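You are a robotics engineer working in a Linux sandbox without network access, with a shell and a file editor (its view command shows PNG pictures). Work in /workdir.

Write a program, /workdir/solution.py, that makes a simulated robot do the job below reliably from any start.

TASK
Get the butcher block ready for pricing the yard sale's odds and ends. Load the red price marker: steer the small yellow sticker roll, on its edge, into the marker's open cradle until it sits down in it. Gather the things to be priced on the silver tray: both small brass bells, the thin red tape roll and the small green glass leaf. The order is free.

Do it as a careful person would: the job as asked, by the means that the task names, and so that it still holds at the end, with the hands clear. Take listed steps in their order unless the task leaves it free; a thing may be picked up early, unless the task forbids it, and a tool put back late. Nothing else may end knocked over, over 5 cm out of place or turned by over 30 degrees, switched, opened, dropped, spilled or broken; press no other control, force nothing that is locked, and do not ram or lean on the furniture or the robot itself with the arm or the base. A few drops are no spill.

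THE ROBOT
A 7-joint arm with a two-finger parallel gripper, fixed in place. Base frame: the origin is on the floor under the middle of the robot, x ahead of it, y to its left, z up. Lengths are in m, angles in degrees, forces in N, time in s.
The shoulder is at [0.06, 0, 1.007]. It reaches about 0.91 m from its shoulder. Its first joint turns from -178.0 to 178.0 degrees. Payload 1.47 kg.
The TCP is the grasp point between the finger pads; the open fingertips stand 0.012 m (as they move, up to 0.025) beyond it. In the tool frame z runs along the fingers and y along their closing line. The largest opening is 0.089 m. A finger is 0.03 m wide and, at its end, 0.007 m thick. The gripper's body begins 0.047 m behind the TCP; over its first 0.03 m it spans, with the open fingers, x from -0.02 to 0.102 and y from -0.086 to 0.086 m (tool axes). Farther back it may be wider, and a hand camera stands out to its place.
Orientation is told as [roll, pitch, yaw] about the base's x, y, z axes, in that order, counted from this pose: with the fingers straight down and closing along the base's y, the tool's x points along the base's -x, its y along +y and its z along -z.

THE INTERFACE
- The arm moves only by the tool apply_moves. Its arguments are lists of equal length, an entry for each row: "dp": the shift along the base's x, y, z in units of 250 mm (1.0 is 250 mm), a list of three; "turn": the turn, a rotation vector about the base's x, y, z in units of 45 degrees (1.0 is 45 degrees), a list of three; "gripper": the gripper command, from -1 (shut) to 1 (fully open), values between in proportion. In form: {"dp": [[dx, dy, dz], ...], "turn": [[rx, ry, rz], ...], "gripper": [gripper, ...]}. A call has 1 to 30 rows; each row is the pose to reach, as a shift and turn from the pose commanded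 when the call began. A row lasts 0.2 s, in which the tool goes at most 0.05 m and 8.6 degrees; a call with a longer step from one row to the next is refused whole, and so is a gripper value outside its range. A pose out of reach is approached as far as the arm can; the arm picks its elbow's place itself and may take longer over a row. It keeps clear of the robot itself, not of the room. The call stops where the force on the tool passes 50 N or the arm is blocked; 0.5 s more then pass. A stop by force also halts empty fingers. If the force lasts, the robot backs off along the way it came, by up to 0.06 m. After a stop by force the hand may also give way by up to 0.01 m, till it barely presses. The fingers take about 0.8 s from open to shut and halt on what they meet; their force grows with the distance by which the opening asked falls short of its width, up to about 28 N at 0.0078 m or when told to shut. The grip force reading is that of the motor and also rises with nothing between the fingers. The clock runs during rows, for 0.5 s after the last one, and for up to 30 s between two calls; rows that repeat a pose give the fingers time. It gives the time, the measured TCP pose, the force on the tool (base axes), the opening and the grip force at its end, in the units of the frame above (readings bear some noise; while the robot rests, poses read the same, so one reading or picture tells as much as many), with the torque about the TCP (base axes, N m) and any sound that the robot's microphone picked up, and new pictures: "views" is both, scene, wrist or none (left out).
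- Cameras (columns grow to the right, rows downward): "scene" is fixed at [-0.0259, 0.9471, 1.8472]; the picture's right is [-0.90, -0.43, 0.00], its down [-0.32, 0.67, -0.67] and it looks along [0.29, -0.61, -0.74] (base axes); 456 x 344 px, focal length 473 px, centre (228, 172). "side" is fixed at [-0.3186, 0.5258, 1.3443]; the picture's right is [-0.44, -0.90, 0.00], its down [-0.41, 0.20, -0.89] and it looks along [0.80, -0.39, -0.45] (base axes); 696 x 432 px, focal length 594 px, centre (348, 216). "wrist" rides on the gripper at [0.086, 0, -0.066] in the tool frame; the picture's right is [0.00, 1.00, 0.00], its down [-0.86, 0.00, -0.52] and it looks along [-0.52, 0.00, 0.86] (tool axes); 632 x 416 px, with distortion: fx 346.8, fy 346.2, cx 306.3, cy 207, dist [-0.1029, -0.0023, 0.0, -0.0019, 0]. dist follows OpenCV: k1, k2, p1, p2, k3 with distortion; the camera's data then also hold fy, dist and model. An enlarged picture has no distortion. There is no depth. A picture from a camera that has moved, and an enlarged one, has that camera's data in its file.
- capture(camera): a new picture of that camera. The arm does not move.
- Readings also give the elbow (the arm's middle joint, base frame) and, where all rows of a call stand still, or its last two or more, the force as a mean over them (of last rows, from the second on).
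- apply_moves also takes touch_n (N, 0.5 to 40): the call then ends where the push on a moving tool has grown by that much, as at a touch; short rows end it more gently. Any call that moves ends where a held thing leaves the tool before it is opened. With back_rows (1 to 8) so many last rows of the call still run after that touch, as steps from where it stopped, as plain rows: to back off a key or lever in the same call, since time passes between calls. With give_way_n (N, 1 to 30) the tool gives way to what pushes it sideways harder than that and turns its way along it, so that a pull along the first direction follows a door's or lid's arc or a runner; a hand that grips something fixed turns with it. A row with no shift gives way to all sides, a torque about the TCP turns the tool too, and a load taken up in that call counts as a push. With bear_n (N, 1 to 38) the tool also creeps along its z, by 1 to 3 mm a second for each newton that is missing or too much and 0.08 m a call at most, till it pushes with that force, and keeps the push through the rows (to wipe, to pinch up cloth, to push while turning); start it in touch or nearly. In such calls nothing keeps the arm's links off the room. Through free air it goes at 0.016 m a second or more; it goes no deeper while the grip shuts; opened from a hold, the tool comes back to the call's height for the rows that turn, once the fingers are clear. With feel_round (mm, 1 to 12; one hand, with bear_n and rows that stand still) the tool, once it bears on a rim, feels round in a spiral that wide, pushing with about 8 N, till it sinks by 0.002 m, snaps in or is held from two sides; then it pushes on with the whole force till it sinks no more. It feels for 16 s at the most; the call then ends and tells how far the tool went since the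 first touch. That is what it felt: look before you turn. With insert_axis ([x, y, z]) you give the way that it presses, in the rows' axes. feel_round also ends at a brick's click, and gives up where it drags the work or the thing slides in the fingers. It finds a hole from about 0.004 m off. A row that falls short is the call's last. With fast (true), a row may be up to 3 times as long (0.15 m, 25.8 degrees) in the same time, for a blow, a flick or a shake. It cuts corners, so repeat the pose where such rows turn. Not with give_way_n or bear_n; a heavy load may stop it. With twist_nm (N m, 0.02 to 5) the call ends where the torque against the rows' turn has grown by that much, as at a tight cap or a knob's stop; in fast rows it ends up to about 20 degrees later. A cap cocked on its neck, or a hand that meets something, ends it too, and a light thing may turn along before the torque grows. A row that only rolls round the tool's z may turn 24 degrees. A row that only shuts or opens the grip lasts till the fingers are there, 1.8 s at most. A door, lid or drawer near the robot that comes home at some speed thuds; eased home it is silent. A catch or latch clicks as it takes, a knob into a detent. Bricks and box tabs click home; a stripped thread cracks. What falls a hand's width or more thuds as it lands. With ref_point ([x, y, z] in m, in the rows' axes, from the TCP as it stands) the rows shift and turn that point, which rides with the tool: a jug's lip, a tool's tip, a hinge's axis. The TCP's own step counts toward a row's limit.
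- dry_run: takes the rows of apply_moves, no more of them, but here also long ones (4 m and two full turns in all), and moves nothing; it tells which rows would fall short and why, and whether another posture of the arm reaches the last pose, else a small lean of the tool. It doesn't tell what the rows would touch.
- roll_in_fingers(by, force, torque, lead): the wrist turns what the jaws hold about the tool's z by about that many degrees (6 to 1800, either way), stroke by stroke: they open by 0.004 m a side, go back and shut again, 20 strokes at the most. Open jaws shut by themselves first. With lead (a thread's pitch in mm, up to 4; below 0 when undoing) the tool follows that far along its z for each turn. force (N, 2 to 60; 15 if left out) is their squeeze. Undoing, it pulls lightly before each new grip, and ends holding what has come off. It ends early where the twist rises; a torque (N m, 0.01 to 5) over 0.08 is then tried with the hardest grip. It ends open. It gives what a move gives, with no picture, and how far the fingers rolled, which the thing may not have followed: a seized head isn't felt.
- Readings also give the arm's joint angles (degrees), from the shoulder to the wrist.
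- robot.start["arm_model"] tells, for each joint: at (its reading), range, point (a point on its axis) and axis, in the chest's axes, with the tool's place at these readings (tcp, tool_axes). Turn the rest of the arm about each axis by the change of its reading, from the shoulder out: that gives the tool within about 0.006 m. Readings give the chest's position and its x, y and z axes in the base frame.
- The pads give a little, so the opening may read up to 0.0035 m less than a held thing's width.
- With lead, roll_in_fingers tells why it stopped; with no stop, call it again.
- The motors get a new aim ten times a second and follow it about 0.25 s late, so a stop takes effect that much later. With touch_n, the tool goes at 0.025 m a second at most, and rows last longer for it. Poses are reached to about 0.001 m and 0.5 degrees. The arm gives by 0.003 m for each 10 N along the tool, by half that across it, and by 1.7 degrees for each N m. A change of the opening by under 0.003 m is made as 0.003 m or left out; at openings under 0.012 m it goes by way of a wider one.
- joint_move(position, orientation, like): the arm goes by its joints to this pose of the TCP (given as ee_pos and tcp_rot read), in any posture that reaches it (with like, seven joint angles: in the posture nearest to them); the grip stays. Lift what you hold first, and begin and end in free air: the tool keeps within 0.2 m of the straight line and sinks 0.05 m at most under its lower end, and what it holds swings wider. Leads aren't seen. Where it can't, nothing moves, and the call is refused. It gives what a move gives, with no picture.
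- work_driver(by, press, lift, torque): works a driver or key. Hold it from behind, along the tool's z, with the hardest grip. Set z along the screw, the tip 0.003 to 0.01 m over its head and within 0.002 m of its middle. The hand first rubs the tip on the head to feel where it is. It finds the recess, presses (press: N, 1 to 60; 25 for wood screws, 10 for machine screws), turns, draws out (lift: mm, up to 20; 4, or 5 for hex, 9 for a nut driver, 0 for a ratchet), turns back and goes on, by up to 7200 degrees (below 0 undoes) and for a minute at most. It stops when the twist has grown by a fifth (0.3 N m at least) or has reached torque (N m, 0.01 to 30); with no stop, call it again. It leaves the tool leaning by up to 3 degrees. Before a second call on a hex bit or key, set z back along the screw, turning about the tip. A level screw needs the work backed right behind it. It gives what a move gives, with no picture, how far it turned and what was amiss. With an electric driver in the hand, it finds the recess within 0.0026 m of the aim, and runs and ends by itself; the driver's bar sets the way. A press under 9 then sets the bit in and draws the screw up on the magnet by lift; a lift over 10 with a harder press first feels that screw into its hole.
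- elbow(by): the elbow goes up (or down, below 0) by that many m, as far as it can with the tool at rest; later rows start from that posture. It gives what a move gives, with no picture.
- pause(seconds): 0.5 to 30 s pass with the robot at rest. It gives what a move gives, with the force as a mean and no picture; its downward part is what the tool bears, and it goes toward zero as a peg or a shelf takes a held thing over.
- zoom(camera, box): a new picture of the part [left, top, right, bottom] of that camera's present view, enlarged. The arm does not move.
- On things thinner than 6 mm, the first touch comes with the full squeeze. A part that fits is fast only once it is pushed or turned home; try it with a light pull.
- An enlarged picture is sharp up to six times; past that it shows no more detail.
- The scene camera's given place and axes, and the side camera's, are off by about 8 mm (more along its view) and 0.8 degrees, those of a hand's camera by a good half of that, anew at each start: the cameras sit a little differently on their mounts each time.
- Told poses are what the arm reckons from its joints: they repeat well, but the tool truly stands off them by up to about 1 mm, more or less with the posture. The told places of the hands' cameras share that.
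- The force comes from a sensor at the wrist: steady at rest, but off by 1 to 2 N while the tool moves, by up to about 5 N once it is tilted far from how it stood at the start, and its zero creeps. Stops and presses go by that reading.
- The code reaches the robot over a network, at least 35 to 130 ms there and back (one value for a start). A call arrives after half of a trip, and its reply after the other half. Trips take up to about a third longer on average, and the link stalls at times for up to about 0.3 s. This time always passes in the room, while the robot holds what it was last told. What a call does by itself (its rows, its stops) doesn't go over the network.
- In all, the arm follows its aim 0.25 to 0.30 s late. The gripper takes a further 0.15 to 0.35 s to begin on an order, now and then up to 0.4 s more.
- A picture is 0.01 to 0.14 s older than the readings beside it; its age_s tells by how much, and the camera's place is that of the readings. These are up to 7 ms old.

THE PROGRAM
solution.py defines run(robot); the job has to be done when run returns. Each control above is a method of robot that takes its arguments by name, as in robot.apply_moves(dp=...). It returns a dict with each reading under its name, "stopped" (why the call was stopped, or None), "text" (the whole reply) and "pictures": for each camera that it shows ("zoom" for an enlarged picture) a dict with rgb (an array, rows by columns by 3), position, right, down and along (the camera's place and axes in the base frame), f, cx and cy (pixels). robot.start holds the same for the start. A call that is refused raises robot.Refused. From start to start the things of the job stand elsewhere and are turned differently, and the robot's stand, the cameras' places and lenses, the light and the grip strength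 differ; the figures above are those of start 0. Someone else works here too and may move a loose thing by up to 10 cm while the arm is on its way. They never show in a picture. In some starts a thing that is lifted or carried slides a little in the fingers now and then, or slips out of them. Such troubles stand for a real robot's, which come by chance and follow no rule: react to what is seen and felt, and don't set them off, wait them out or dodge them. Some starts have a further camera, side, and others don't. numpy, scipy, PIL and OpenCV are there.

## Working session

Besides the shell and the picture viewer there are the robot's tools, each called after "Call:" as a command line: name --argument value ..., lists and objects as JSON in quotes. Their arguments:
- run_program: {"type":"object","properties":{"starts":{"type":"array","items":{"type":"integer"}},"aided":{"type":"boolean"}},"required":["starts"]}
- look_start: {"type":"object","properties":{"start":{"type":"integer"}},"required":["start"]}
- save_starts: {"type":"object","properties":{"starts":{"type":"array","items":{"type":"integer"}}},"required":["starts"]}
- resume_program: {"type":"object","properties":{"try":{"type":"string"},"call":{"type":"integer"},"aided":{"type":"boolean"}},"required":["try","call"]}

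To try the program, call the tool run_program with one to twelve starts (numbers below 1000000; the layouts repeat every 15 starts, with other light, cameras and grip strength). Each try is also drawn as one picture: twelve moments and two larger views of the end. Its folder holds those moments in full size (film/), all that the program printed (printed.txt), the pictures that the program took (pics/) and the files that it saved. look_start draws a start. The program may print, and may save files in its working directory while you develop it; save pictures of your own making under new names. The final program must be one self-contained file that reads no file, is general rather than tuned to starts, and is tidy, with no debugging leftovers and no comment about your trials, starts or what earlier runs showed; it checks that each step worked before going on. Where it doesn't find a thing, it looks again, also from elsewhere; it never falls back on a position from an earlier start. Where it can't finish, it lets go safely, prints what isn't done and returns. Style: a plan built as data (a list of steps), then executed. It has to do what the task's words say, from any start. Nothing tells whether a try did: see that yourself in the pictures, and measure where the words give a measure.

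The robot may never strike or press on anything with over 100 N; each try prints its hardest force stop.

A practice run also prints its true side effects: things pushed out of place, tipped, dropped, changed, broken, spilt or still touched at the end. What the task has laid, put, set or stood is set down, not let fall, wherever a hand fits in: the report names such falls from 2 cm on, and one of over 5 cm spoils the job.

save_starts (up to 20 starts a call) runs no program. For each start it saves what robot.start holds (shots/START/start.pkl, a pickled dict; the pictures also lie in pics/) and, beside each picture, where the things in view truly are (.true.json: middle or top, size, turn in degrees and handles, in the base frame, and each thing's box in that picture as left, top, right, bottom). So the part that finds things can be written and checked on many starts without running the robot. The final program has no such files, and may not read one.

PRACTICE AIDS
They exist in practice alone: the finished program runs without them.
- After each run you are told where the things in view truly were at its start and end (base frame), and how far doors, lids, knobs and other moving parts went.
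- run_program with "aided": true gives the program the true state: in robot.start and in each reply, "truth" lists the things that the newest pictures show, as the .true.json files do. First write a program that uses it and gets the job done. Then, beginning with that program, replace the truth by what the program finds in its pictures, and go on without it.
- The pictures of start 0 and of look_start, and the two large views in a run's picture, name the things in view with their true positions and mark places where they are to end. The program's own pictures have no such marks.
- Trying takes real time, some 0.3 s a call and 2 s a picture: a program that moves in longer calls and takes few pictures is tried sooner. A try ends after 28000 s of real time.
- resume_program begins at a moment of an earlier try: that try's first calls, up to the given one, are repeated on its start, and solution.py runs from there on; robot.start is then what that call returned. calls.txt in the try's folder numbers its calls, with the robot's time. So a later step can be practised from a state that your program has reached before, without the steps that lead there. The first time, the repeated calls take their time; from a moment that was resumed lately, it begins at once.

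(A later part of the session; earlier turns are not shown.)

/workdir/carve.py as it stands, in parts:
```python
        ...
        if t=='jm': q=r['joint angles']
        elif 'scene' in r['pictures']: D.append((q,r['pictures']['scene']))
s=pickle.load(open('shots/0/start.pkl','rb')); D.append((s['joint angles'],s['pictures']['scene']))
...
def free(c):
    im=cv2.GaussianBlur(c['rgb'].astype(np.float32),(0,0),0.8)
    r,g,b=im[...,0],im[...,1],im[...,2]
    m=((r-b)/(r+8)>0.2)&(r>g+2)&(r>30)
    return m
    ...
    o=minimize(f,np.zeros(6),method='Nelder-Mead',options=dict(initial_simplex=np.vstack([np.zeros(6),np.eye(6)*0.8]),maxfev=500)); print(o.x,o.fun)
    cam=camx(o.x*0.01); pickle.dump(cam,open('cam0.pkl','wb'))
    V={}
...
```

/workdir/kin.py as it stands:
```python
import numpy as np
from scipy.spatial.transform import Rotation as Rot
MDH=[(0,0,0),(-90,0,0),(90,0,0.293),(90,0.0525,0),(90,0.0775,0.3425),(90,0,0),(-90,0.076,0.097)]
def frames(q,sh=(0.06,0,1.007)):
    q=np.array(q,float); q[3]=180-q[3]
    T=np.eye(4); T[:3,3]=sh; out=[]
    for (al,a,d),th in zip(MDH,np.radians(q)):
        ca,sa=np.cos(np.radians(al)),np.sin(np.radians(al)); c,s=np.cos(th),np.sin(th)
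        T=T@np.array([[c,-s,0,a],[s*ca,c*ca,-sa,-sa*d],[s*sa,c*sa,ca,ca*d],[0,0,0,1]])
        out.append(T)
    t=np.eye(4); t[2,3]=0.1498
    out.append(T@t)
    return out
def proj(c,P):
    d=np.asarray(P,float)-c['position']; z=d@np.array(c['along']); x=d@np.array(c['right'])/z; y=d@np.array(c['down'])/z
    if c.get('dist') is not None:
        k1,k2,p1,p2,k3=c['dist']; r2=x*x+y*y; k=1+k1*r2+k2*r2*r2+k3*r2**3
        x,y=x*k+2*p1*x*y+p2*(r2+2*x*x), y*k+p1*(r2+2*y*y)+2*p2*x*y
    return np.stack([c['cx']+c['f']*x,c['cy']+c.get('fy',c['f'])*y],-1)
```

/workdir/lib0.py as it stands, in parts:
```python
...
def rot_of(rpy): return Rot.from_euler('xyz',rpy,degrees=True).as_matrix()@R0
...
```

View /workdir/v/a.png

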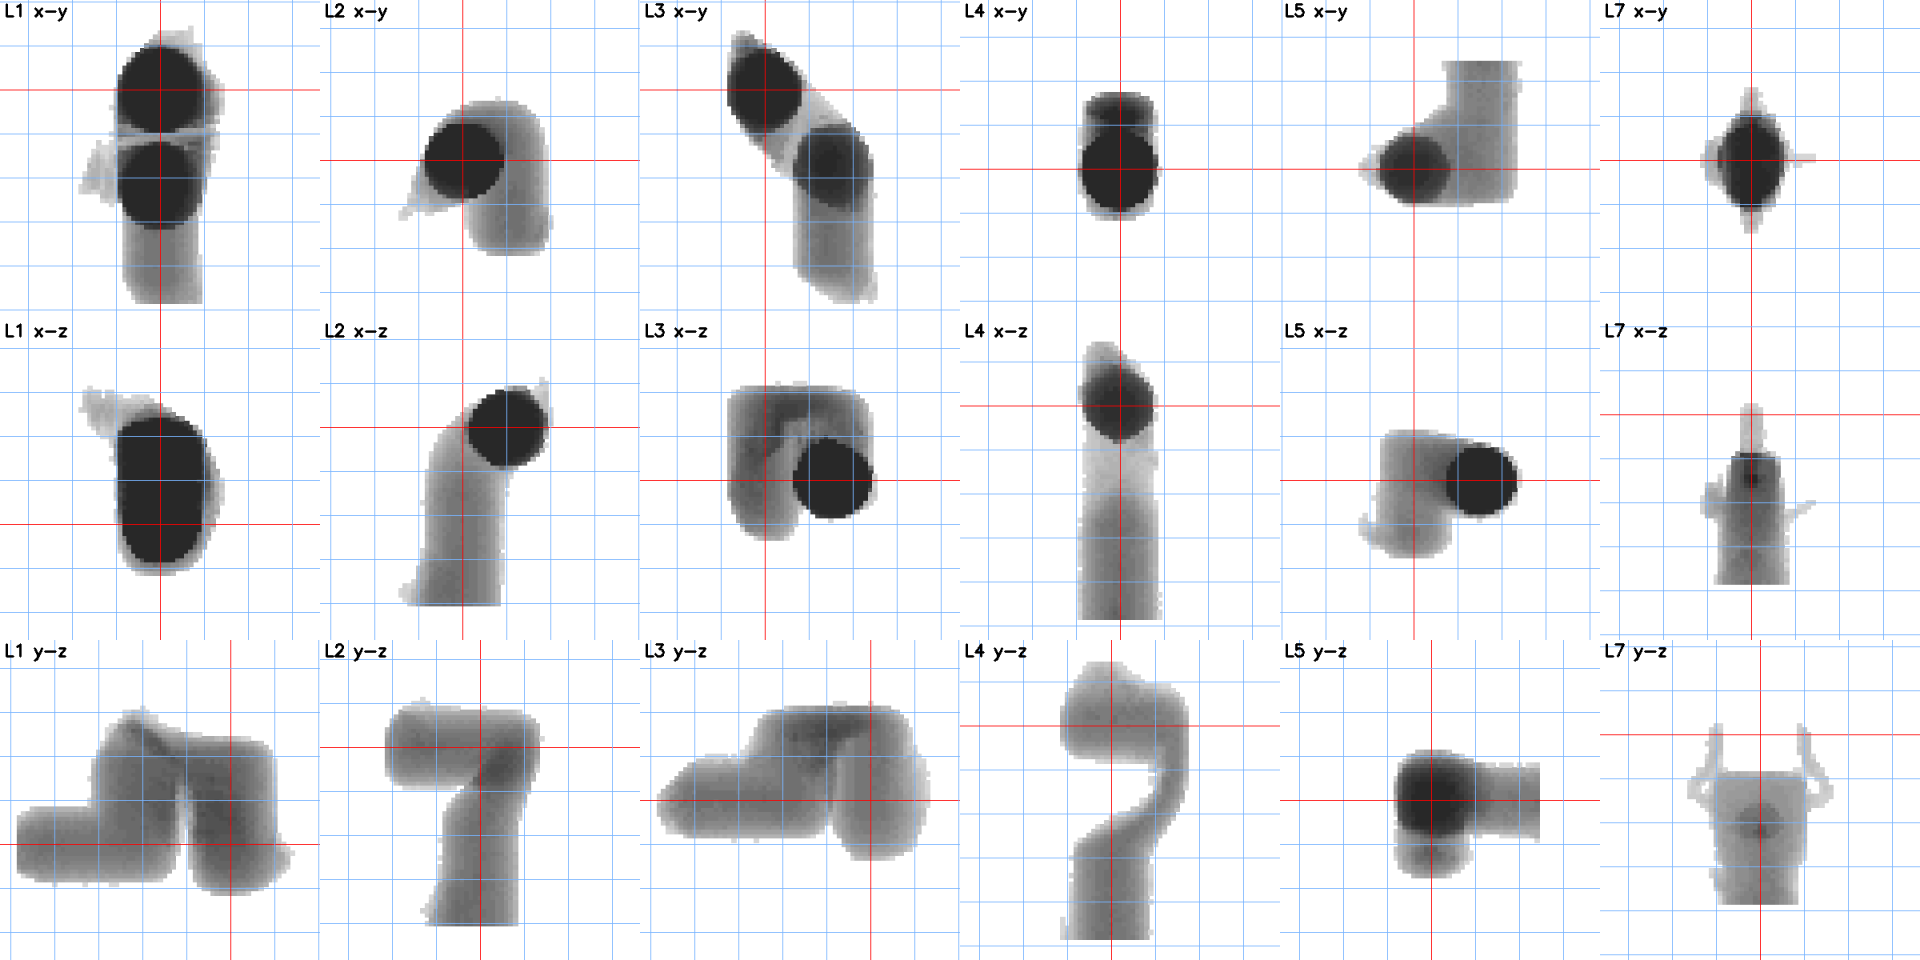

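```bash
cd /workdir; cat > caps.py <<'E'
CAPS=[
(1,(0,0,-.01),(0,0,.085),.052),(1,(0,-.108,0),(0,-.108,.09),.052),(1,(0,-.108,0),(0,-.2,0),.047),(1,(0,0,.085),(0,-.108,.09),.05),
(2,(0,0,-.1),(0,0,-.06),.047),(2,(0,0,-.06),(.045,.025,-.005),.047),(2,(.0525,.028,0),(.0525,-.07,0),.048),
(3,(0,0,.068),(.0775,-.085,.068),.047),(3,(.0775,-.085,.068),(.0775,-.085,0),.047),(3,(.0775,-.085,0),(.0775,-.19,0),.047),
(4,(0,0,-.15),(0,.048,-.07),.046),(4,(0,.048,-.07),(0,.05,0),.043),
(5,(0,0,-.05),(0,0,.022),.043),(5,(0,0,.01),(.076,-.003,0),.043),(5,(.076,-.003,0),(.076,.1,0),.044),
]
E
python3 showvox.py; python3 - <<'E'
import pickle,numpy as np,cv2,json
from kin import *
def truth(i):
    d={}
    for c in ['scene','wrist','side']:
        for t in json.load(open(f'shots/{i}/pics/000_{c}.true.json'))['things']: d.setdefault(t['name'],t)
    return d
ims=[]
a=np.linspace(0,2*np.pi,40)
for i,cn in [(0,'scene'),(3,'side'),(12,'side'),(14,'side'),(13,'scene'),(9,'scene'),(1,'side'),(8,'side')]:
    s=pickle.load(open(f'shots/{i}/start.pkl','rb')); c=s['pictures'][cn]; rgb=c['rgb']
    if i==0: c=pickle.load(open('cam0.pkl','rb'))
    x,y,_=truth(i)['wavy table lamp']['centre']
    u=proj(c,[x,y,0.8]); x0=int(u[0]-115); y0=0
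    k=2
    im=cv2.resize(rgb[:300,x0:x0+230,::-1],None,fx=k,fy=k,interpolation=cv2.INTER_CUBIC)
    for r,z in [(0.1465,1.26),(0.07,1.478),(0.072,0.807)]:
        P=(proj(c,np.c_[x+r*np.cos(a),y+r*np.sin(a),z+0*a])-[x0,0])*k
        for p in P: cv2.circle(im,tuple(p.astype(int)),1,(0,0,255),-1)
    for z in np.arange(0.8,1.3,0.05): cv2.circle(im,tuple(((proj(c,[x,y,z])-[x0,0])*k).astype(int)),2,(0,255,0),-1)
    cv2.putText(im,f'{i} {cn}',(5,20),0,0.7,(0,255,255),2)
    ims.append(im)
cv2.imwrite('v/b.png',np.vstack([np.hstack(ims[:4]),np.hstack(ims[4:])]))
def ray(c,u): 
    d=c['along']+c['right']*(u[0]-c['cx'])/c['f']+c['down']*(u[1]-c['cy'])/c['f']; return d
def at(c,u,z): d=ray(c,u); return c['position']+d*(z-c['position'][2])/d[2]
c=pickle.load(open('cam0.pkl','rb'))
print('post foot',at(c,(467*.8,331*.8),0.745),'stand corners',at(c,(347*.8,305*.8),0.74),at(c,(478*.8,351*.8),0.74),at(c,(393*.8,205*.8),0.74), 'base',at(c,(419*.8,252*.8),0.745))
for i,u in [(1,(1030-570,368)),(2,(1618-1140,194)),(7,(1062-570,1028-860)),(9,(1062-570,305)),(5,(1657-1140,815-430))]:
    c=pickle.load(open(f'shots/{i}/start.pkl','rb'))['pictures']['scene']; print(i,at(c,np.array(u)*.8,0.75))
c=pickle.load(open(f'shots/6/start.pkl','rb'))['pictures']['side']; print(6,at(c,np.array([1240-626,635-389])/.9,0.75))
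E
```

```text
post foot [-0.09950448  0.17362751  0.745     ] stand corners [0.15944225 0.22091685 0.74      ] [-0.13266233  0.20822532  0.74      ] [ 0.16581613 -0.12014343  0.74      ] base [0.05834276 0.00665224 0.745     ]
1 [-0.08612433  0.16734183  0.75      ]
2 [-0.09137781  0.17886426  0.75      ]
7 [-0.10367421  0.15885306  0.75      ]
9 [-0.07572905  0.18580998  0.75      ]
5 [-0.11057775  0.1699984   0.75      ]
6 [-0.10013517  0.1508942   0.75      ]
```

View /workdir/v/b.png

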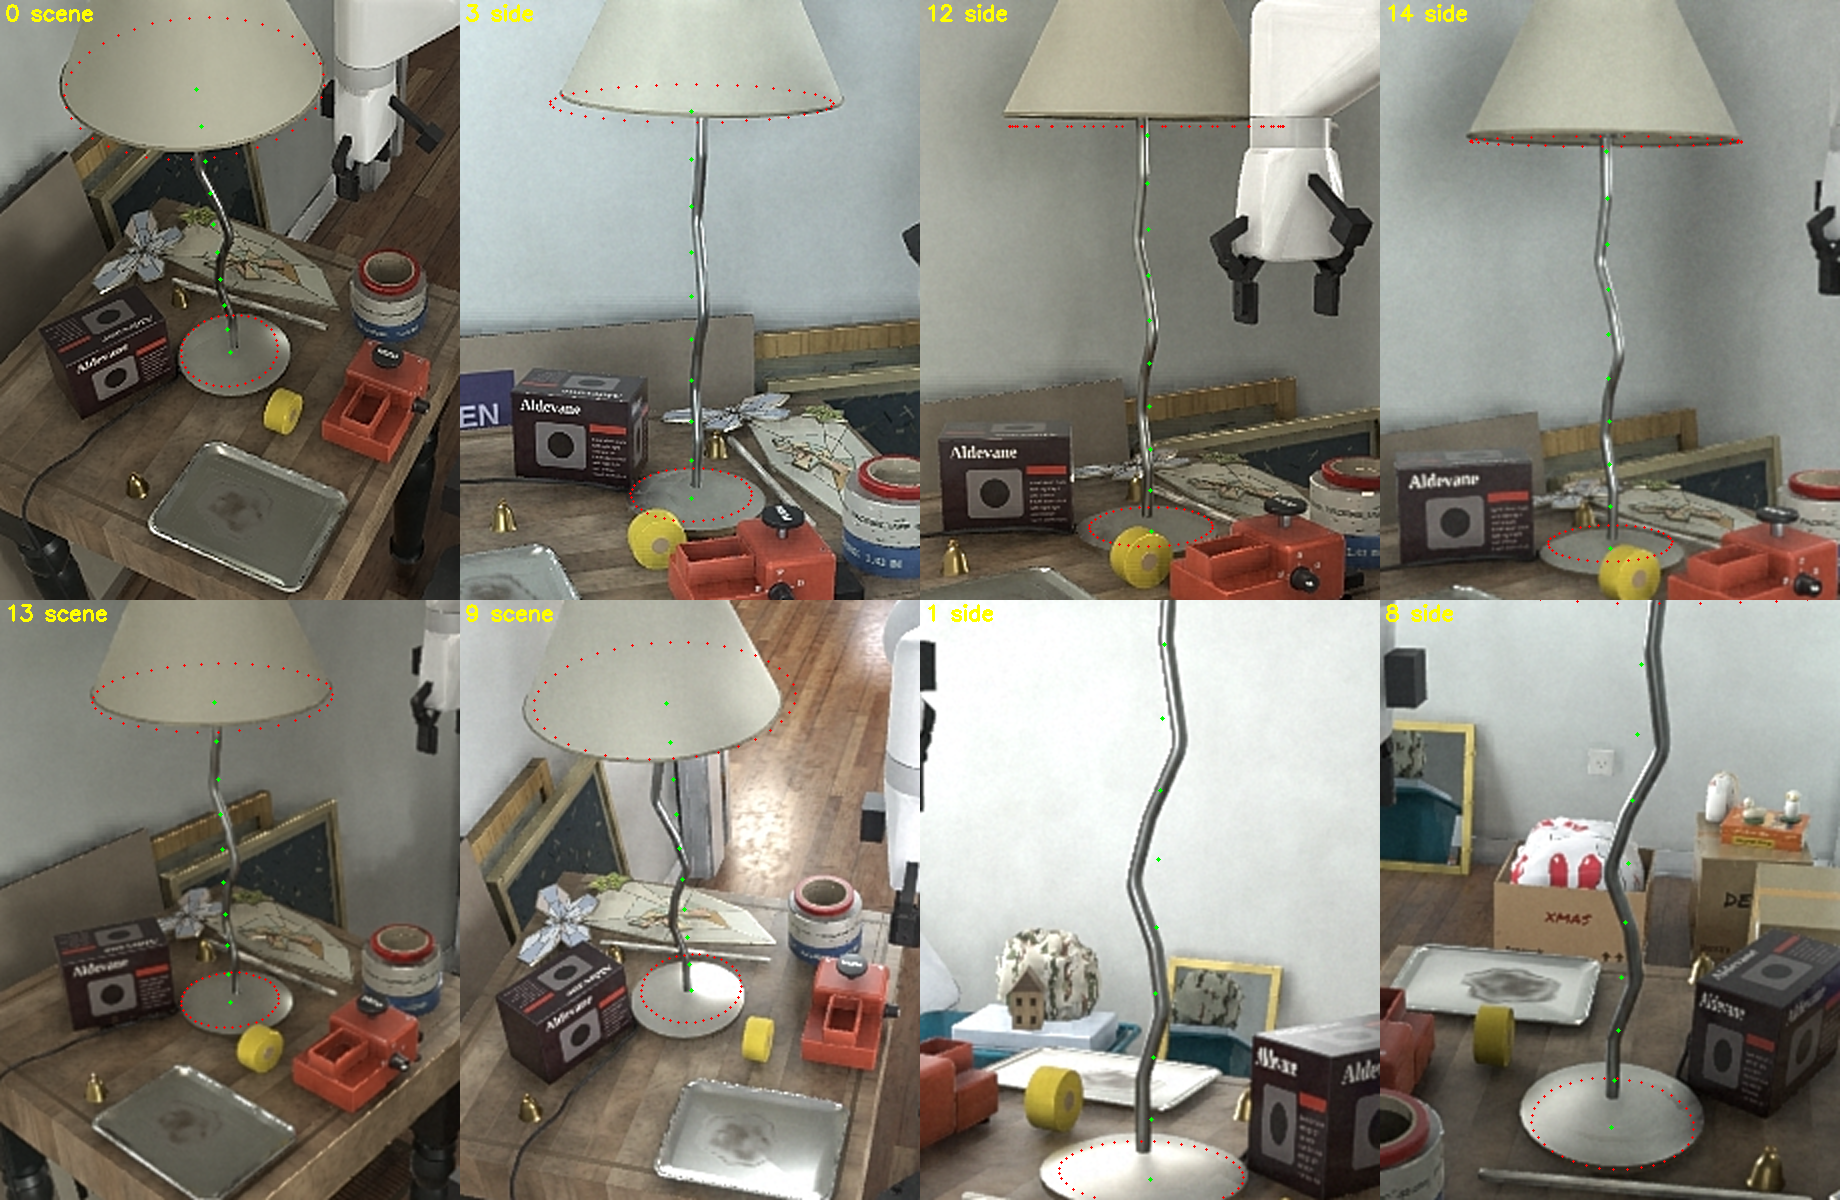

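```bash
cd /workdir; cat > t1.py <<'E'
import pickle,numpy as np,re
from kin import *
from lib0 import *
np.set_printoptions(precision=1,suppress=True,linewidth=170)
def jac(q):
    F=frames(q); p=F[-1][:3,3]; J=np.zeros((6,7))
    for i in range(7):
        a=F[i][:3,2]*(-1 if i==3 else 1); J[:3,i]=np.cross(a,p-F[i][:3,3]); J[3:,i]=a
    return J,F[-1]
def track(q,p,R,n=40,k=0,rest=None):
    q=np.array(q,float); T=frames(q)[-1]; p0=T[:3,3]; Ra=T[:3,:3]; rv=Rot.from_matrix(R@Ra.T).as_rotvec()
    for t in np.linspace(0,1,n+1)[1:]:
        for it in range(2):
            J,T=jac(q); e=np.r_[p0+(p-p0)*t-T[:3,3],Rot.from_matrix(Rot.from_rotvec(rv*t).as_matrix()@Ra@T[:3,:3].T).as_rotvec()]
            q+=np.degrees(np.linalg.pinv(J)@e)
    return q
def null(q):
    n=np.linalg.svd(jac(q)[0])[2][-1]; return n*np.sign(n[0])
if __name__=='__main__':
  L=pickle.load(open('runs/002_start0/log.pkl','rb'))
  q=pickle.load(open('shots/0/start.pkl','rb'))['joint angles']; q0=np.array(q); t0=0
  for t,r in L:
    if 'ee_pos' not in r: continue
    if t=='go':
        pr=track(q,np.array(r['ee_pos']),rot_of(r['tcp_rot'])); qa=np.array(r['joint angles']); n=null(qa)
        print(qa,pr,'dev %.1f'%(n@(qa-pr)),'dt %.1f'%(r['t']-t0),'tostart %.1f tomid %.1f'%(n@(q0-qa),n@(np.array([0,1,0,89,0,41.5,0])-qa)))
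    q=r['joint angles']; t0=r['t']
  for run in ['003','004']:
    P=eval(re.search(r'POSES=(.*)',open(f'runs/{run}_start0/solution.py').read()).group(1))
    prev=q0
    for t,r in pickle.load(open(f'runs/{run}_start0/log.pkl','rb')):
        if t!='jm': continue
        like=np.array(min(P,key=lambda o:np.linalg.norm(np.array(o[1])-r['ee_pos']))[0]); qa=np.array(r['joint angles']); n=null(like)
        print(like,'dev %5.1f |%5.1f| toprev %5.1f tostart %5.1f tomid %5.1f'%(n@(qa-like),np.linalg.norm(qa-like),n@(prev-like),n@(q0-like),n@(np.array([0,1,0,89,0,41.5,0])-like)))
        prev=qa
E
python3 t1.py
```

```text
[  76.1  -64.7  -42.6  132.3  -38.7  101.9 -134.6] [  76.6  -65.   -42.7  132.2  -39.   102.2 -134.3] dev -0.8 dt 1.4 tostart 1.1 tomid -52.9
[ 102.1  -34.1  -47.2  128.   -25.    78.2 -114. ] [ 101.2  -33.6  -46.6  128.   -24.4   77.9 -114.5] dev 1.4 dt 2.1 tostart -0.8 tomid -68.5
[ 139.4  -75.8  -56.4  126.1  -57.3  106.8 -175.4] [ 120.7  -50.6  -57.7  129.   -40.8   85.5 -190.7] dev 43.7 dt 3.1 tostart -28.5 tomid -90.6
[167.8 -51.1 -85.7  93.8 -51.1  91.  -96.5] [167.9 -51.8 -85.2  93.7 -51.7  91.6 -96.2] dev -1.3 dt 3.1 tostart -0.4 tomid -26.2
[129.5 -60.1 -56.5 125.2 -46.8  95.9 -93.7] [129.4 -60.  -56.5 125.2 -46.8  95.8 -93.8] dev 0.2 dt 1.7 tostart -37.3 tomid -97.4
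[  98.   -83.8  -47.5  129.8  -54.6  116.3 -121. ] [  98.1  -83.8  -47.5  129.7  -54.6  116.4 -121. ] dev -0.1 dt 2.2 tostart -37.2 tomid -92.1
[  97.5  -85.9  -54.5  119.6  -66.6  118.1 -135.7] [  97.4  -85.9  -54.5  119.7  -66.6  118.1 -135.7] dev 0.0 dt 1.3 tostart -37.2 tomid -102.3
[ 117.   -79.7  -66.6   89.6  -79.   113.3 -149.1] [ 117.   -79.8  -66.6   89.6  -79.1  113.4 -149. ] dev -0.1 dt 1.5 tostart -34.4 tomid -96.9
[ 140.4  -79.3  -76.6   57.5  -88.2  106.8 -160.6] [ 140.3  -79.2  -76.7   57.6  -88.   106.7 -160.6] dev 0.2 dt 2.3 tostart -26.1 tomid -68.0
[ 116.9  -79.7  -66.7   89.9  -78.9  113.  -148.9] [ 117.   -79.9  -66.5   89.9  -79.1  113.2 -148.8] dev -0.4 dt 2.4 tostart -34.2 tomid -96.7
[  90.1  -87.5  -48.3  124.1  -61.2  121.5 -136.5] [  90.1  -87.4  -48.3  124.   -61.2  121.5 -136.5] dev 0.0 dt 1.9 tostart -34.9 tomid -93.1
[-35.6 -28.7  22.5 133.   10.8  74.3 161.4] [-35.6 -28.7  22.5 132.9  10.8  74.3 161.4] dev 0.0 dt 1.0 tostart 43.9 tomid -0.9
[  64.8  -11.9  -79.4  135.  -125.9   51.4  -82.7] dev  -7.1 |  7.2| toprev  56.1 tostart  56.1 tomid -112.3
[  65.4    4.  -135.7  133.9  -49.8   95.5   -4.8] dev  -7.2 |  7.2| toprev -46.2 tostart -50.8 tomid -144.8
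[ 100.7    5.  -157.   150.  -170.    64.6   44.9] dev -12.3 | 12.3| toprev -45.5 tostart -79.7 tomid -182.0
[ 146.1   -6.9 -170.   150.  -170.   103.7  107.6] dev -12.3 | 12.3| toprev -57.1 tostart -140.0 tomid -217.3
[ 127.7    0.1 -170.   150.   -58.1   94.9  170. ] dev -34.6 | 34.6| toprev   0.8 tostart -118.9 tomid -210.7
[ 147.5  -12.2 -170.   120.7  -62.7  121.8  170. ] dev -12.2 | 12.2| toprev -43.3 tostart -112.0 tomid -199.0
[ 139.1  -48.7 -160.2   76.4  -77.6  116.5  -54.4] dev  -8.6 |  8.6| toprev  -4.4 tostart -80.0 tomid -115.9
[ 135.9  -52.4 -144.4   75.9  -73.2  147.3    8.6] dev  -4.5 |  4.5| toprev  22.8 tostart -40.5 tomid -76.3
[  74.9  -50.2 -164.7   76.6  -36.8  170.   -47.1] dev  -7.5 |  7.5| toprev -12.1 tostart  15.1 tomid -126.8
[ 107.6  -54.9  -99.4  128.2 -156.9  151.1   -3.2] dev   8.3 |  8.3| toprev  73.7 tostart  14.7 tomid 135.8
[ 59.  -27.  -92.3 136.5 -56.4 140.8  24.8] dev   4.0 |  4.0| toprev -13.8 tostart  62.7 tomid  66.6
[  43.2    1.7  -49.6  150.  -107.1  133.2   -1.1] dev   3.3 |  3.3| toprev  42.4 tostart  25.6 tomid -60.5
[  58.7   -2.6 -102.3  150.   -95.7  110.8  -49.8] dev  -5.6 |  5.6| toprev -46.8 tostart -26.3 tomid -95.7
[ 36.  -13.4 -57.3 144.4 -83.4 145.9 -62.6] dev   0.6 |  1.0| toprev  28.6 tostart  18.1 tomid -96.2
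[  45.   -10.4 -117.7  140.9  -59.8  125.    77. ] dev  -6.3 |  6.4| toprev -36.1 tostart  -3.2 tomid -77.2
[  47.     9.3 -108.7  150.  -156.8   66.3   30. ] dev  -6.3 |  6.3| toprev  -6.6 tostart  37.7 tomid -107.2
[  70.7    4.6 -134.1  139.8 -163.9   20.5   15.5] dev  -6.9 |  6.9| toprev -40.8 tostart -18.3 tomid -129.4
[  86.8   24.8 -170.   150.  -170.    27.8 -100.8] dev  -6.4 |  6.4| toprev -85.6 tostart -39.3 tomid -176.1
[  45.    29.5 -131.7  150.  -170.    17.2 -110.1] dev   5.2 |  5.3| toprev  26.2 tostart  59.6 tomid -88.6
[  19.5   32.9 -112.4  150.  -170.    52.7 -117.6] dev  -3.0 |  3.0| toprev  18.0 tostart  61.5 tomid -112.0
[  45.    33.4 -113.   150.  -162.    19.2   -8.8] dev   0.3 |  0.6| toprev  68.2 tostart 161.7 tomid   8.5
[  36.1    6.7  -85.1  150.  -170.    72.8   -1.2] dev   0.2 |  0.4| toprev  33.0 tostart -81.4 tomid  -6.3
[  83.4   19.  -138.9  150.   -80.2   27.5 -116. ] dev  -8.1 |  8.2| toprev -25.1 tostart -29.6 tomid -140.0
[  54.1   57.  -170.   150.     6.6   70.6 -104. ] dev  -2.6 |  2.6| toprev  40.2 tostart -15.9 tomid -45.0
[  70.    18.5 -142.4  150.    82.5   24.2 -160.4] dev  -7.0 |  7.1| toprev   1.5 tostart -36.8 tomid -117.9
[  76.1  -64.7  -42.6  132.3  -38.7  101.9 -134.6] dev  -2.9 |  2.9| toprev   1.1 tostart   1.1 tomid -52.9
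[  70.  -25.    0.  135.    0.   70. -110.] dev  -1.1 |  1.1| toprev  32.4 tostart  41.6 tomid -21.8
[  80.   10.    0.  100.    0.   70. -100.] dev  -4.1 |  4.2| toprev  -6.7 tostart  34.2 tomid -62.9
[ 102.7    9.8  -33.4  111.9   -5.4   13.6 -162. ] dev  -2.2 |  2.2| toprev -54.9 tostart -29.5 tomid -128.4
[ 103.3   -5.1  -35.3  107.9   45.4   49.5 -170. ] dev -14.6 | 14.6| toprev   3.3 tostart   3.2 tomid -85.0
[ 103.7  -11.4  -23.5  126.5   91.1   45.5 -170. ] dev   2.8 |  2.8| toprev  -4.1 tostart   6.2 tomid -84.3
[ 91.   15.   -9.9  83.4 -47.1  31.3 -79.4] dev  -2.7 |  2.7| toprev  71.5 tostart  23.9 tomid -60.1
[ 75.   -3.9  12.9  90.9 136.7  13.6   1.3] dev  -5.3 |  5.3| toprev  26.1 tostart  48.6 tomid -49.6
[ 92.4  11.6 -30.4  77.  106.8  20.8  -8.9] dev  -5.9 |  5.9| toprev -46.5 tostart -11.5 tomid -89.2
[ 87.   -1.3 -21.5  99.3 106.6  27.1 -10.8] dev   1.9 |  1.9| toprev   4.4 tostart  16.2 tomid -76.5
[ 97.3  -3.6 -15.1  80.7 109.   -5.   15.4] dev  -5.3 |  5.6| toprev  -0.8 tostart  13.9 tomid -86.1
[ 91.7 -11.7 -27.7  95.5 128.3  39.7 106.1] dev  -2.6 |  2.7| toprev   8.9 tostart  39.8 tomid -66.7
[ 60.7  -1.9  10.8  99.5 112.6  -4.7 170. ] dev   4.2 |  4.8| toprev  50.2 tostart  66.3 tomid -30.3
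[ 74.1   5.5  -7.6 106.7  13.3  35.2 170. ] dev  -4.5 |  4.5| toprev  -6.7 tostart  52.2 tomid -44.3
[ 38.8   4.4  37.   99.   19.5  37.9 170. ] dev  -0.1 |  0.2| toprev  50.7 tostart 108.7 tomid  10.1
[ 30.3   8.9  72.3 105.6 -70.3  48.9  50.7] dev   5.4 |  5.4| toprev  47.5 tostart 143.6 tomid  63.2
[ 31.2  20.1  66.3  67.2 -26.3  91.7  83.4] dev   5.9 |  5.9| toprev  -1.3 tostart 166.9 tomid  81.1
[ 44.5  33.9  44.3  69.2 -79.5  80.8   2.2] dev   1.3 |  1.5| toprev   4.1 tostart 119.4 tomid  68.7
[ 57.   30.1  22.9  58.2 -37.   66.7 -97.4] dev  -0.3 |  0.3| toprev -57.2 tostart  74.1 tomid   2.4
[  53.7   60.5   23.5   15.6 -119.2  -15.1 -170. ] dev 184.1 |290.4| toprev  38.4 tostart  79.2 tomid  62.1
[  54.2   56.5   71.2   10.  -111.8   15.  -170. ] dev -50.6 | 54.7| toprev -230.5 tostart -141.5 tomid -149.6
[  57.6   60.6   66.6   10.   -24.8   64.6 -170. ] dev  -5.5 | 32.4| toprev -18.2 tostart  69.5 tomid  52.2
[  66.2   56.4   58.9   10.  -124.1   47.7 -170. ] dev  38.0 | 44.8| toprev  56.2 tostart 139.7 tomid 140.4
[  63.8   55.2  106.2   10.  -153.3   69.9  -57.7] dev -12.3 | 12.3| toprev -84.4 tostart -186.6 tomid -192.3
[  66.1   57.4  109.8   10.  -170.    93.9  -33.8] dev -18.5 | 18.5| toprev -25.4 tostart -199.4 tomid -205.0
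[  69.6   47.2  170.    10.  -170.   139.5   54.3] dev -19.4 | 19.4| toprev -48.2 tostart -217.9 tomid -238.3
[  81.    53.5  170.    10.  -170.   112.    94.8] dev -26.5 | 26.6| toprev -16.6 tostart -224.0 tomid -237.7
[ 72.5  53.  134.3  14.5 -74.4  81.3  49.7] dev  -6.8 |  7.1| toprev  72.0 tostart -157.7 tomid -156.7
[ 68.4  54.9 125.5  10.  -71.4  56.4  55.2] dev  -3.1 |  3.3| toprev   3.2 tostart -147.7 tomid -143.6
[  57.1   70.7  156.8   14.4  -50.1   80.8 -103. ] dev -102.4 |104.5| toprev   0.0 tostart -150.0 tomid -143.9
[ 67.   63.  145.8  23.1 170.  114.3 -48.2] dev   2.1 |  6.3| toprev  70.2 tostart  25.8 tomid  10.6
[  54.6   91.8  100.8   46.2  170.   116.9 -104. ] dev   2.6 |  2.7| toprev  11.2 tostart  32.0 tomid  12.3
[ 51.   76.9  62.6  58.5 170.  102.4 -31.6] dev  -3.5 |  3.5| toprev -49.7 tostart -53.4 tomid -52.8
[ 35.   88.4 106.   78.5 113.6  67.5  24. ] dev -49.8 | 50.4| toprev -58.0 tostart -55.6 tomid -29.6
[ 43.7  87.2 140.   57.1  25.   88.5 -24.3] dev  -5.1 |  5.1| toprev -101.4 tostart -123.6 tomid -84.5
[ 53.5  76.6 137.7  70.3  24.2 142.2  68.7] dev -39.5 | 39.7| toprev -44.8 tostart -221.3 tomid -129.9
[  39.8   46.4   79.1   54.2  170.    25.5 -122.6] dev   7.2 |  7.3| toprev  61.1 tostart 101.2 tomid 119.9
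```

```bash
mkdir -p /workdir/src; cd /workdir; cat > src/00_head.py <<'E'
"""Get the butcher block ready for pricing.

The sticker roll goes into the price marker's cradle; both bells, the red tape roll and the
glass leaf go on the tray. Things are found by fitting their shapes to the pictures, and every
move is checked against a model of the whole arm, since the wrist cannot feel a link's contact.
Lengths are in m and angles in degrees.
"""
import cv2
import numpy as np
from scipy import ndimage, optimize
from scipy.sparse import csgraph
from scipy.spatial.transform import Rotation

TABLE = 0.805
UP = np.array([0.0, 0.0, 1.0])
HAND_DOWN = np.diag([-1.0, 1.0, -1.0])


class Trouble(Exception):
    """A step did not work out; the message says what was seen or felt."""


def turn(axis, degrees):
    return Rotation.from_rotvec(np.asarray(axis, float) * degrees, degrees=True).as_matrix()


def heading(degrees):
    return np.array([np.cos(np.radians(degrees)), np.sin(np.radians(degrees)), 0.0])


def bearing(vector):
    return np.degrees(np.arctan2(vector[1], vector[0]))


def wrap(degrees, period=360.0):
    return (degrees + period / 2) % period - period / 2


def frame(position, axes=np.eye(3)):
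    pose = np.eye(4)
    pose[:3, :3], pose[:3, 3] = axes, position
    return pose


def hand_pose(position, yaw, lean=0.0):
    """Fingers down, the camera looking towards yaw; a lean swings the fingers that way."""
    return frame(position, turn(UP, yaw) @ turn((0, 1, 0), -lean) @ HAND_DOWN)


def shifted(pose, shift):
    return frame(pose[:3, 3] + shift, pose[:3, :3])


def placed(pose, points):
    return np.asarray(points, float) @ pose[:3, :3].T + pose[:3, 3]


def ring(radius, z, count=24):
    a = np.linspace(0, 2 * np.pi, count, endpoint=False)
    return np.c_[radius * np.cos(a), radius * np.sin(a), np.full(count, z)]


E
cat > src/10_arm.py <<'E'
# ---------------------------------------------------------------- the arm's shape and reach

SHOULDER = np.array([0.06, 0.0, 1.007])
LINKS = ((0, 0, 0), (-90, 0, 0), (90, 0, 0.293), (90, 0.0525, 0), (90, 0.0775, 0.3425),
         (90, 0, 0), (-90, 0.076, 0.097), (0, 0, 0.1498))
LOWEST_JOINTS = np.array([-160.0, -100, -115, 18, -120, -20, -163])
HIGHEST_JOINTS = np.array([160.0, 100, 115, 152, 120, 135, 163])
JOINT_COST = np.array([1.0, 1.0, 0.8, 0.8, 0.4, 0.4, 0.2])
FULL_OPENING = 0.0888
TOOL = 7
CAPSULES = (
    (1, (0, 0, -0.01), (0, 0, 0.085), 0.052),
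    (1, (0, -0.108, 0.09), (0, -0.108, 0), 0.052),
    (2, (0, 0, -0.15), (0, 0, -0.06), 0.048),
    (2, (0.022, 0.012, -0.032), (0.05, 0.027, 0), 0.048),
    (2, (0.0525, -0.005, 0), (0.0525, -0.07, 0), 0.048),
    (3, (0.026, -0.028, 0.068), (0.0775, -0.085, 0.068), 0.048),
    (3, (0.0775, -0.085, 0.034), (0.0775, -0.085, 0), 0.048),
    (3, (0.0775, -0.115, 0), (0.0775, -0.19, 0), 0.048),
    (4, (0, 0.012, -0.125), (0, 0.048, -0.07), 0.046),
    (4, (0, 0.049, -0.045), (0, 0.05, 0), 0.044),
    (4, (0, 0.008, -0.09), (0, 0.02, -0.045), 0.04),
    (5, (0, 0, 0.02), (0.076, -0.003, 0), 0.044),
    (5, (0.076, 0.025, 0), (0.076, 0.1, 0), 0.044),
    (TOOL, (0, -0.018, -0.125), (0, -0.018, -0.08), 0.038),
    (TOOL, (0, 0.018, -0.125), (0, 0.018, -0.08), 0.038),
    (TOOL, (-0.012, -0.036, -0.063), (-0.012, 0.036, -0.063), 0.02),
    (TOOL, (0.012, -0.036, -0.063), (0.012, 0.036, -0.063), 0.02),
    (TOOL, (-0.045, 0, -0.088), (-0.045, 0, -0.11), 0.026),
    (TOOL, (0.05, 0, -0.11), (0.068, 0, -0.095), 0.016),
    (TOOL, (0.087, -0.005, -0.073), (0.087, 0.005, -0.073), 0.026),
)


def link_frames(joints):
    """Frames of the seven links and of the TCP, for each row of joint angles."""
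    joints = np.atleast_2d(joints)
    angles = np.radians(np.c_[joints, np.zeros(len(joints))])
    angles[:, 3] = np.pi - angles[:, 3]
    frames = np.empty((len(joints), 8, 4, 4))
    pose = frame(SHOULDER)
    for i, (twist, a, d) in enumerate(LINKS):
        ct, st = np.cos(np.radians(twist)), np.sin(np.radians(twist))
        c, s = np.cos(angles[:, i]), np.sin(angles[:, i])
        step = np.tile([[0, 0, 0, a], [0, 0, -st, -st * d], [0, 0, ct, ct * d], [0, 0, 0, 1]],
                       (len(joints), 1, 1))
        step[:, :3, 0] = np.c_[c, s * ct, s * st]
        step[:, :3, 1] = np.c_[-s, c * ct, c * st]
        pose = frames[:, i] = pose @ step
    return frames


def tool_pose(joints):
    return link_frames(joints)[0, TOOL]


def solve(joints, goals, rounds=25):
    """Least joint motion to the goal poses, as the arm itself tracks; also which got there."""
    joints = np.array(joints, float, ndmin=2)
    for _ in range(rounds):
        frames = link_frames(joints)
        tool = frames[:, TOOL]
        twist = Rotation.from_matrix(goals[..., :3, :3] @ tool[:, :3, :3].transpose(0, 2, 1))
        miss = np.c_[goals[..., :3, 3] - tool[:, :3, 3], twist.as_rotvec()]
        if np.abs(miss).max() < 1e-4:
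            break
        axes = frames[:, :7, :3, 2] * np.array([1, 1, 1, -1, 1, 1, 1])[:, None]
        levers = tool[:, None, :3, 3] - frames[:, :7, :3, 3]
        rates = np.concatenate([np.cross(axes, levers), axes], axis=2)
        normal = rates.transpose(0, 2, 1) @ rates + 1e-5 * np.eye(6)
        step = np.degrees((rates @ np.linalg.solve(normal, miss[:, :, None]))[:, :, 0])
        joints += step / np.maximum(1, np.abs(step).max(axis=1, keepdims=True) / 20)
    return joints, np.abs(miss).max(axis=1) < 1e-3


def in_range(joints, slack=0.0):
    return ((joints > LOWEST_JOINTS - slack) & (joints < HIGHEST_JOINTS + slack)).all(axis=-1)


def postures(goals, swivels):
    """Joint angles for each goal pose, the elbow swung aside by about its swivel."""
    goals = np.asarray(goals)
    aside = bearing((goals[:, :3, 3] - 0.2 * goals[:, :3, 2] - SHOULDER).T)
    seeds = np.tile([0.0, 0, 0, 100, 0, 75, 0], (len(goals), 1))
    seeds[:, 0], seeds[:, 2] = aside + swivels, -swivels
    seeds[:, 1] = -0.5 * np.abs(swivels)
    level = link_frames(seeds)[:, TOOL, :3, :3].transpose(0, 2, 1) @ goals[:, :3, :3]
    seeds[:, 6] = bearing(level[:, :2, 0].T)
    joints, reached = solve(seeds, goals)
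    joints = wrap(joints)
    return joints, reached & in_range(joints)


def between(start, end, count):
    """Poses along the straight way from one pose to another, the end included."""
    spin = Rotation.from_matrix(end[:3, :3] @ start[:3, :3].T).as_rotvec()
    return [frame(start[:3, 3] + t * (end[:3, 3] - start[:3, 3]),
                  Rotation.from_rotvec(t * spin).as_matrix() @ start[:3, :3])
            for t in np.arange(1, count + 1) / count]


def tip_depth(opening):
    """How far the fingertips stand beyond the TCP: they swing on links 55 mm long."""
    return np.sqrt(0.055 ** 2 - (opening / 2 - 0.0089) ** 2) - 0.030


def arm_balls(opening, load=()):
    """The arm as rows of (link, x, y, z, radius), with balls for what it holds."""
    rows = []
    for link, start, end, radius in CAPSULES:
        count = 2 + int(np.linalg.norm(np.subtract(end, start)) / (0.8 * radius))
        rows += [(link, *point, radius) for point in np.linspace(start, end, count)]
    tip = tip_depth(opening)
    for side in (-1, 1):
        for out, back, radius in ((0.024, 0.074, 0.019), (0.018, 0.054, 0.018), (0.007, 0.036, 0.016)):
            rows.append((TOOL, 0, side * (opening / 2 + out), tip - back, radius))
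        rows += [(TOOL, x, side * (opening / 2 + 0.004), tip - back, 0.007)
                 for x in (-0.009, 0.009) for back in (0.007, 0.02)]
    return np.array(rows + [(TOOL, *ball) for ball in load])


class Cone:
    """An upright solid of revolution with a straight side."""

    def __init__(self, middle, foot, top, radius, top_radius=None):
        self.middle, self.foot, self.top, self.radius = middle[:2], foot, top, radius
        self.flare = 0.0 if top_radius is None else top_radius - radius

    def distance(self, points):
        out = np.hypot(points[..., 0] - self.middle[0], points[..., 1] - self.middle[1]) - self.radius
        up, height = points[..., 2] - self.foot, self.top - self.foot
        t = np.clip((out * self.flare + up * height) / (self.flare ** 2 + height ** 2), 0, 1)
        side = np.hypot(out - t * self.flare, up - t * height)
        ends = np.maximum(-up, up - height)
        within = out < self.flare * np.clip(up / height, 0, 1)
        return np.where(within, np.maximum(ends, -side), side)


class Block:
    """An upright box."""

    def __init__(self, middle, yaw, length, width, foot, top):
        self.middle = np.array([middle[0], middle[1], (foot + top) / 2])
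        self.axes, self.half = turn(UP, yaw), np.array([length, width, top - foot]) / 2

    def distance(self, points):
        out = np.abs((points - self.middle) @ self.axes) - self.half
        return np.linalg.norm(np.maximum(out, 0), axis=-1) + np.minimum(out.max(axis=-1), 0)


STAND = (Cone((-0.095, 0.17), 0.7, 2.0, 0.045), Cone(SHOULDER, 0.7, 1.05, 0.065))


class Space:
    """Where the arm is free: its gap to the solids, to a level below and to itself."""

    def __init__(self, solids, level, balls):
        self.solids, self.level = solids, level
        self.links, self.balls = balls[:, 0].astype(int), balls[:, 1:]
        self.allowance = np.where(self.links == TOOL, 0.0, 0.012)

    def gaps(self, joints):
        frames = link_frames(joints)[:, self.links]
        points = (frames[..., :3, :3] @ self.balls[:, :3, None])[..., 0] + frames[..., :3, 3]
        radii = self.balls[:, 3]
        gap = points[..., 2] - self.level
        for solid in self.solids:
            gap = np.minimum(gap, solid.distance(points))
        gap = (gap - radii - self.allowance).min(axis=1)
        near, far = self.links <= 2, (self.links >= 5) & (radii > 0.017)
        own = [STAND[0].distance(points) - radii,
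               STAND[1].distance(points[:, far]) - radii[far],
               (np.linalg.norm(points[:, near, None] - points[:, None, far], axis=-1)
                - radii[near, None] - radii[far]).min(axis=1)]
        return np.min([gap] + [part.min(axis=1) - 0.01 for part in own], axis=0)

    def hop_gap(self, start, end):
        count = 2 + int(np.linalg.norm((end - start) * JOINT_COST) / 2.0)
        return self.gaps(np.linspace(start, end, count)).min()

    def glide_gaps(self, joints, ends):
        """Least gap, and last joint angles, of straight tool moves from each row of joints."""
        joints = np.atleast_2d(joints)
        starts = link_frames(joints)[:, TOOL]
        ends = np.broadcast_to(ends, starts.shape)
        count = 2 + int(np.linalg.norm(ends[:, :3, 3] - starts[:, :3, 3], axis=1).max() / 0.02)
        ways = np.array([between(start, end, count) for start, end in zip(starts, ends)])
        gap = np.full(len(joints), np.inf)
        for i in range(count):
            joints, reached = solve(joints, ways[:, i], 4)
            gap = np.where(reached & in_range(joints, 9), np.minimum(gap, self.gaps(joints)), -1)
        return gap, joints


def tightness(gap):
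    return np.clip(1 - gap / 0.05, 0, None) ** 2


def find_path(space, start, goal, rng):
    """Joint waypoints from start to goal that keep well clear, by a lazily checked road map."""
    ends = np.array([start, goal])
    least = min(0.02, space.gaps(ends).min() - 0.003)
    if space.hop_gap(start, goal) > min(0.04, space.gaps(ends).min() - 0.003):
        return [goal]
    for count in (400, 1200):
        nodes = np.vstack([ends, road_samples(space, ends, count, rng)])
        gaps = space.gaps(nodes)
        lengths = np.linalg.norm((nodes[:, None] - nodes) * JOINT_COST, axis=2)
        linked = lengths <= np.sort(lengths, axis=1)[:, [min(16, len(nodes) - 1)]]
        costs = (lengths + 2) * (1 + 6 * tightness(np.minimum.outer(gaps, gaps))) * (linked | linked.T)
        checked = {}
        while True:
            before = csgraph.dijkstra(costs, indices=1, return_predecessors=True)[1]
            if before[0] < 0:
                break
            way = [0]
            while way[-1] != 1:
                way.append(before[way[-1]])
            fresh = [edge for edge in zip(way, way[1:]) if edge not in checked]
            if not fresh:
                return straightened(space, nodes[way], [checked[e] for e in zip(way, way[1:])])
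            for i, j in fresh:
                gap = checked[i, j] = checked[j, i] = space.hop_gap(nodes[i], nodes[j])
                costs[i, j] = costs[j, i] = (lengths[i, j] + 2) * (1 + 6 * tightness(gap)) * (gap > least)
    return None


def road_samples(space, ends, count, rng):
    """Free postures with the fingers down: about both ends, and drawn in between them."""
    t = rng.choice([0.0, 1.0, -1.0], count, p=[0.2, 0.2, 0.6])
    spread = np.where(t < 0, 1.0, 0.5)[:, None]
    t = np.where(t < 0, rng.random(count), t)[:, None]
    seeds = ends[0] + t * (ends[1] - ends[0]) + rng.normal(size=(count, 7)) * spread * [14, 0, 14, 0, 0, 0, 35]
    goals = link_frames(seeds)[:, TOOL]
    for goal, wide in zip(goals, spread[:, 0]):
        out = goal[:2, 3] - SHOULDER[:2]
        reach = max(0.2, np.linalg.norm(out) - wide * rng.uniform(-0.04, 0.4 * wide))
        position = np.r_[SHOULDER[:2] + reach * out / np.linalg.norm(out),
                         goal[2, 3] + wide * rng.uniform(-0.06, 0.1)]
        goal[:] = hand_pose(position, bearing(-goal[:2, 0]), rng.normal() * 6)
    joints, reached = solve(seeds, goals)
    joints = joints[reached & in_range(joints)]
    return joints[space.gaps(joints) > 0.015]


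def straightened(space, way, gaps):
    """The same way with the corners cut that can be cut without getting any tighter."""
    kept, i = [], 0
    while i < len(way) - 1:
        i = next(j for j in range(len(way) - 1, i, -1)
                 if j == i + 1 or space.hop_gap(way[i], way[j]) > min(0.045, *gaps[i:j]) - 0.002)
        kept.append(way[i])
    return kept


E
cat > t2.py <<'E'
import time,pickle,json
exec(open('src/00_head.py').read()+open('src/10_arm.py').read())
np.set_printoptions(precision=3,suppress=True,linewidth=170)
def truth(i):
    d={}
    for c in ['scene','wrist','side']:
        for t in json.load(open(f'shots/{i}/pics/000_{c}.true.json'))['things']:
            if 'centre' in t or 'top' in t:
                p=t.get('centre',t.get('top')); d.setdefault(t['name'],{})[tuple(p)]=t.get('yaw')
    return {k:[(np.array(p),y) for p,y in v.items()] for k,v in d.items()}
def solids(T):
    p,y=T['wavy table lamp'][0]; R=turn(UP,y)
    b=p+R@[0.121,0.115,0]; m,my=T['price marker plunger'][0][0],y
    return [Cone(p,0.805,1.3,0.028),Cone(p,1.262,1.48,0.152,0.06),Cone(p,0.805,0.825,0.085),Block(b,y+62,0.15,0.085,0.805,0.92),Cone(T['electrical tape roll'][0][0],0.805,0.901,0.06),
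      Block(m+R@[0,-0.012,0],y,0.1,0.1,0.805,0.88),Cone(m,0.805,0.906,0.024),Block(m+R@[0,0.06,0],y,0.1,0.1,0.805,0.855)]
if __name__=='__main__':
  rng=np.random.default_rng(0)
  for i in [0,2,3,4,6,9,11,14]:
    s=pickle.load(open(f'shots/{i}/start.pkl','rb')); T=truth(i); S=solids(T); q=np.array(s['joint angles'])
    print('== start',i,'gap',Space(S,0.84,arm_balls(0.0888)).gaps(q), len(arm_balls(0.08)))
    tray=T['silver tray'][0][0]
    for name,p,z,w in [('bell',T['small brass bell'][0][0],0.83,0.055),('tray',tray,0.83,0.055),('bell',T['small brass bell'][1][0],0.83,0.055),('tray',tray,0.83,0.055),('leaf',T['leaf suncatcher'][0][0],0.83,0.08),('tray',tray,0.83,0.055),('roll',T['price sticker roll'][0][0],0.865,0.055)]:
        t0=time.time()
        G=np.array([hand_pose([p[0],p[1],z],yaw,lean) for yaw in range(0,360,20) for lean in [0] for sw in range(5)]); sw=np.tile([-60,-30,0,30,60.],len(G)//5)
        H=G.copy(); H[:,2,3]+=0.08
        J,ok=postures(H,sw); free=Space(S,0.84,arm_balls(w)); low=Space(S,0.7,arm_balls(w))
        J,G,H=J[ok],G[ok],H[ok]; g=np.minimum(free.gaps(J),low.glide_gaps(J,G)[0])
        c=np.linalg.norm((J-q)*JOINT_COST,axis=1)+400*tightness(g); k=np.argmin(c); t1=time.time()
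        path=find_path(free,q,J[k],rng)
        P=[q]+path if path else []
        print(name,p[:2],'n',ok.sum(),'best %.3f chosen %.3f'%(g.max(),g[k]),np.round(J[k]),'yaw %.0f'%bearing(-G[k,:2,0]),'hops',[round(float(free.hop_gap(a,b)),3) for a,b in zip(P,P[1:])],'t %.1f %.1f'%(t1-t0,time.time()-t1))
        q=J[k]
E
python3 t2.py
```

```text
== start 0 gap [0.011] 84
bell [0.514 0.438] n 48 best 0.014 chosen 0.014 [ 67.  39. -33.  78.  22.  70. -88.] yaw -60 hops [0.011, 0.034, 0.015] t 0.1 0.3
tray [0.36 0.41] n 81 best 0.033 chosen 0.033 [  85.   12.  -33.  114.    8.   56. -112.] yaw -20 hops [0.015] t 0.1 0.0
bell [0.65  0.115] n 58 best 0.007 chosen 0.007 [-30.  41.  56.  87. -36.  71. 112.] yaw 100 hops [0.043, 0.021, 0.017, 0.007] t 0.1 0.6
tray [0.36 0.41] n 81 best 0.033 chosen 0.029 [ 54.  11.   0. 114.  -0.  56. 114.] yaw 120 hops [0.007, 0.028, 0.025, 0.025, 0.031] t 0.1 0.3
leaf [ 0.725 -0.065] n 48 best 0.055 chosen 0.055 [-24.  48.  33.  62. -25.  76. 106.] yaw 80 hops [0.028, 0.024, 0.023, 0.02, 0.051, 0.045] t 0.1 2.0
tray [0.36 0.41] n 81 best 0.033 chosen 0.029 [ 54.  11.   0. 114.  -0.  56. 114.] yaw 120 hops [0.045, 0.022, 0.021, 0.021, 0.031] t 0.1 1.6
roll [0.39 0.26] n 82 best 0.012 chosen 0.010 [ 38.  -8.   0. 129.   0.  59. 118.] yaw 100 hops [0.009] t 0.1 0.0
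== start 2 gap [-0.024] 84Traceback (most recent call last):
  File "/workdir/t2.py", line 27, in <module>
    J,G,H=J[ok],G[ok],H[ok]; g=np.minimum(free.gaps(J),low.glide_gaps(J,G)[0])
                                                       ~~~~~~~~~~~~~~^^^^^
  File "<string>", line 248, in glide_gaps
    return umr_maximum(a, axis, None, out, keepdims, initial, where)
ValueError: zero-size array to reduction operation maximum which has no identity
```

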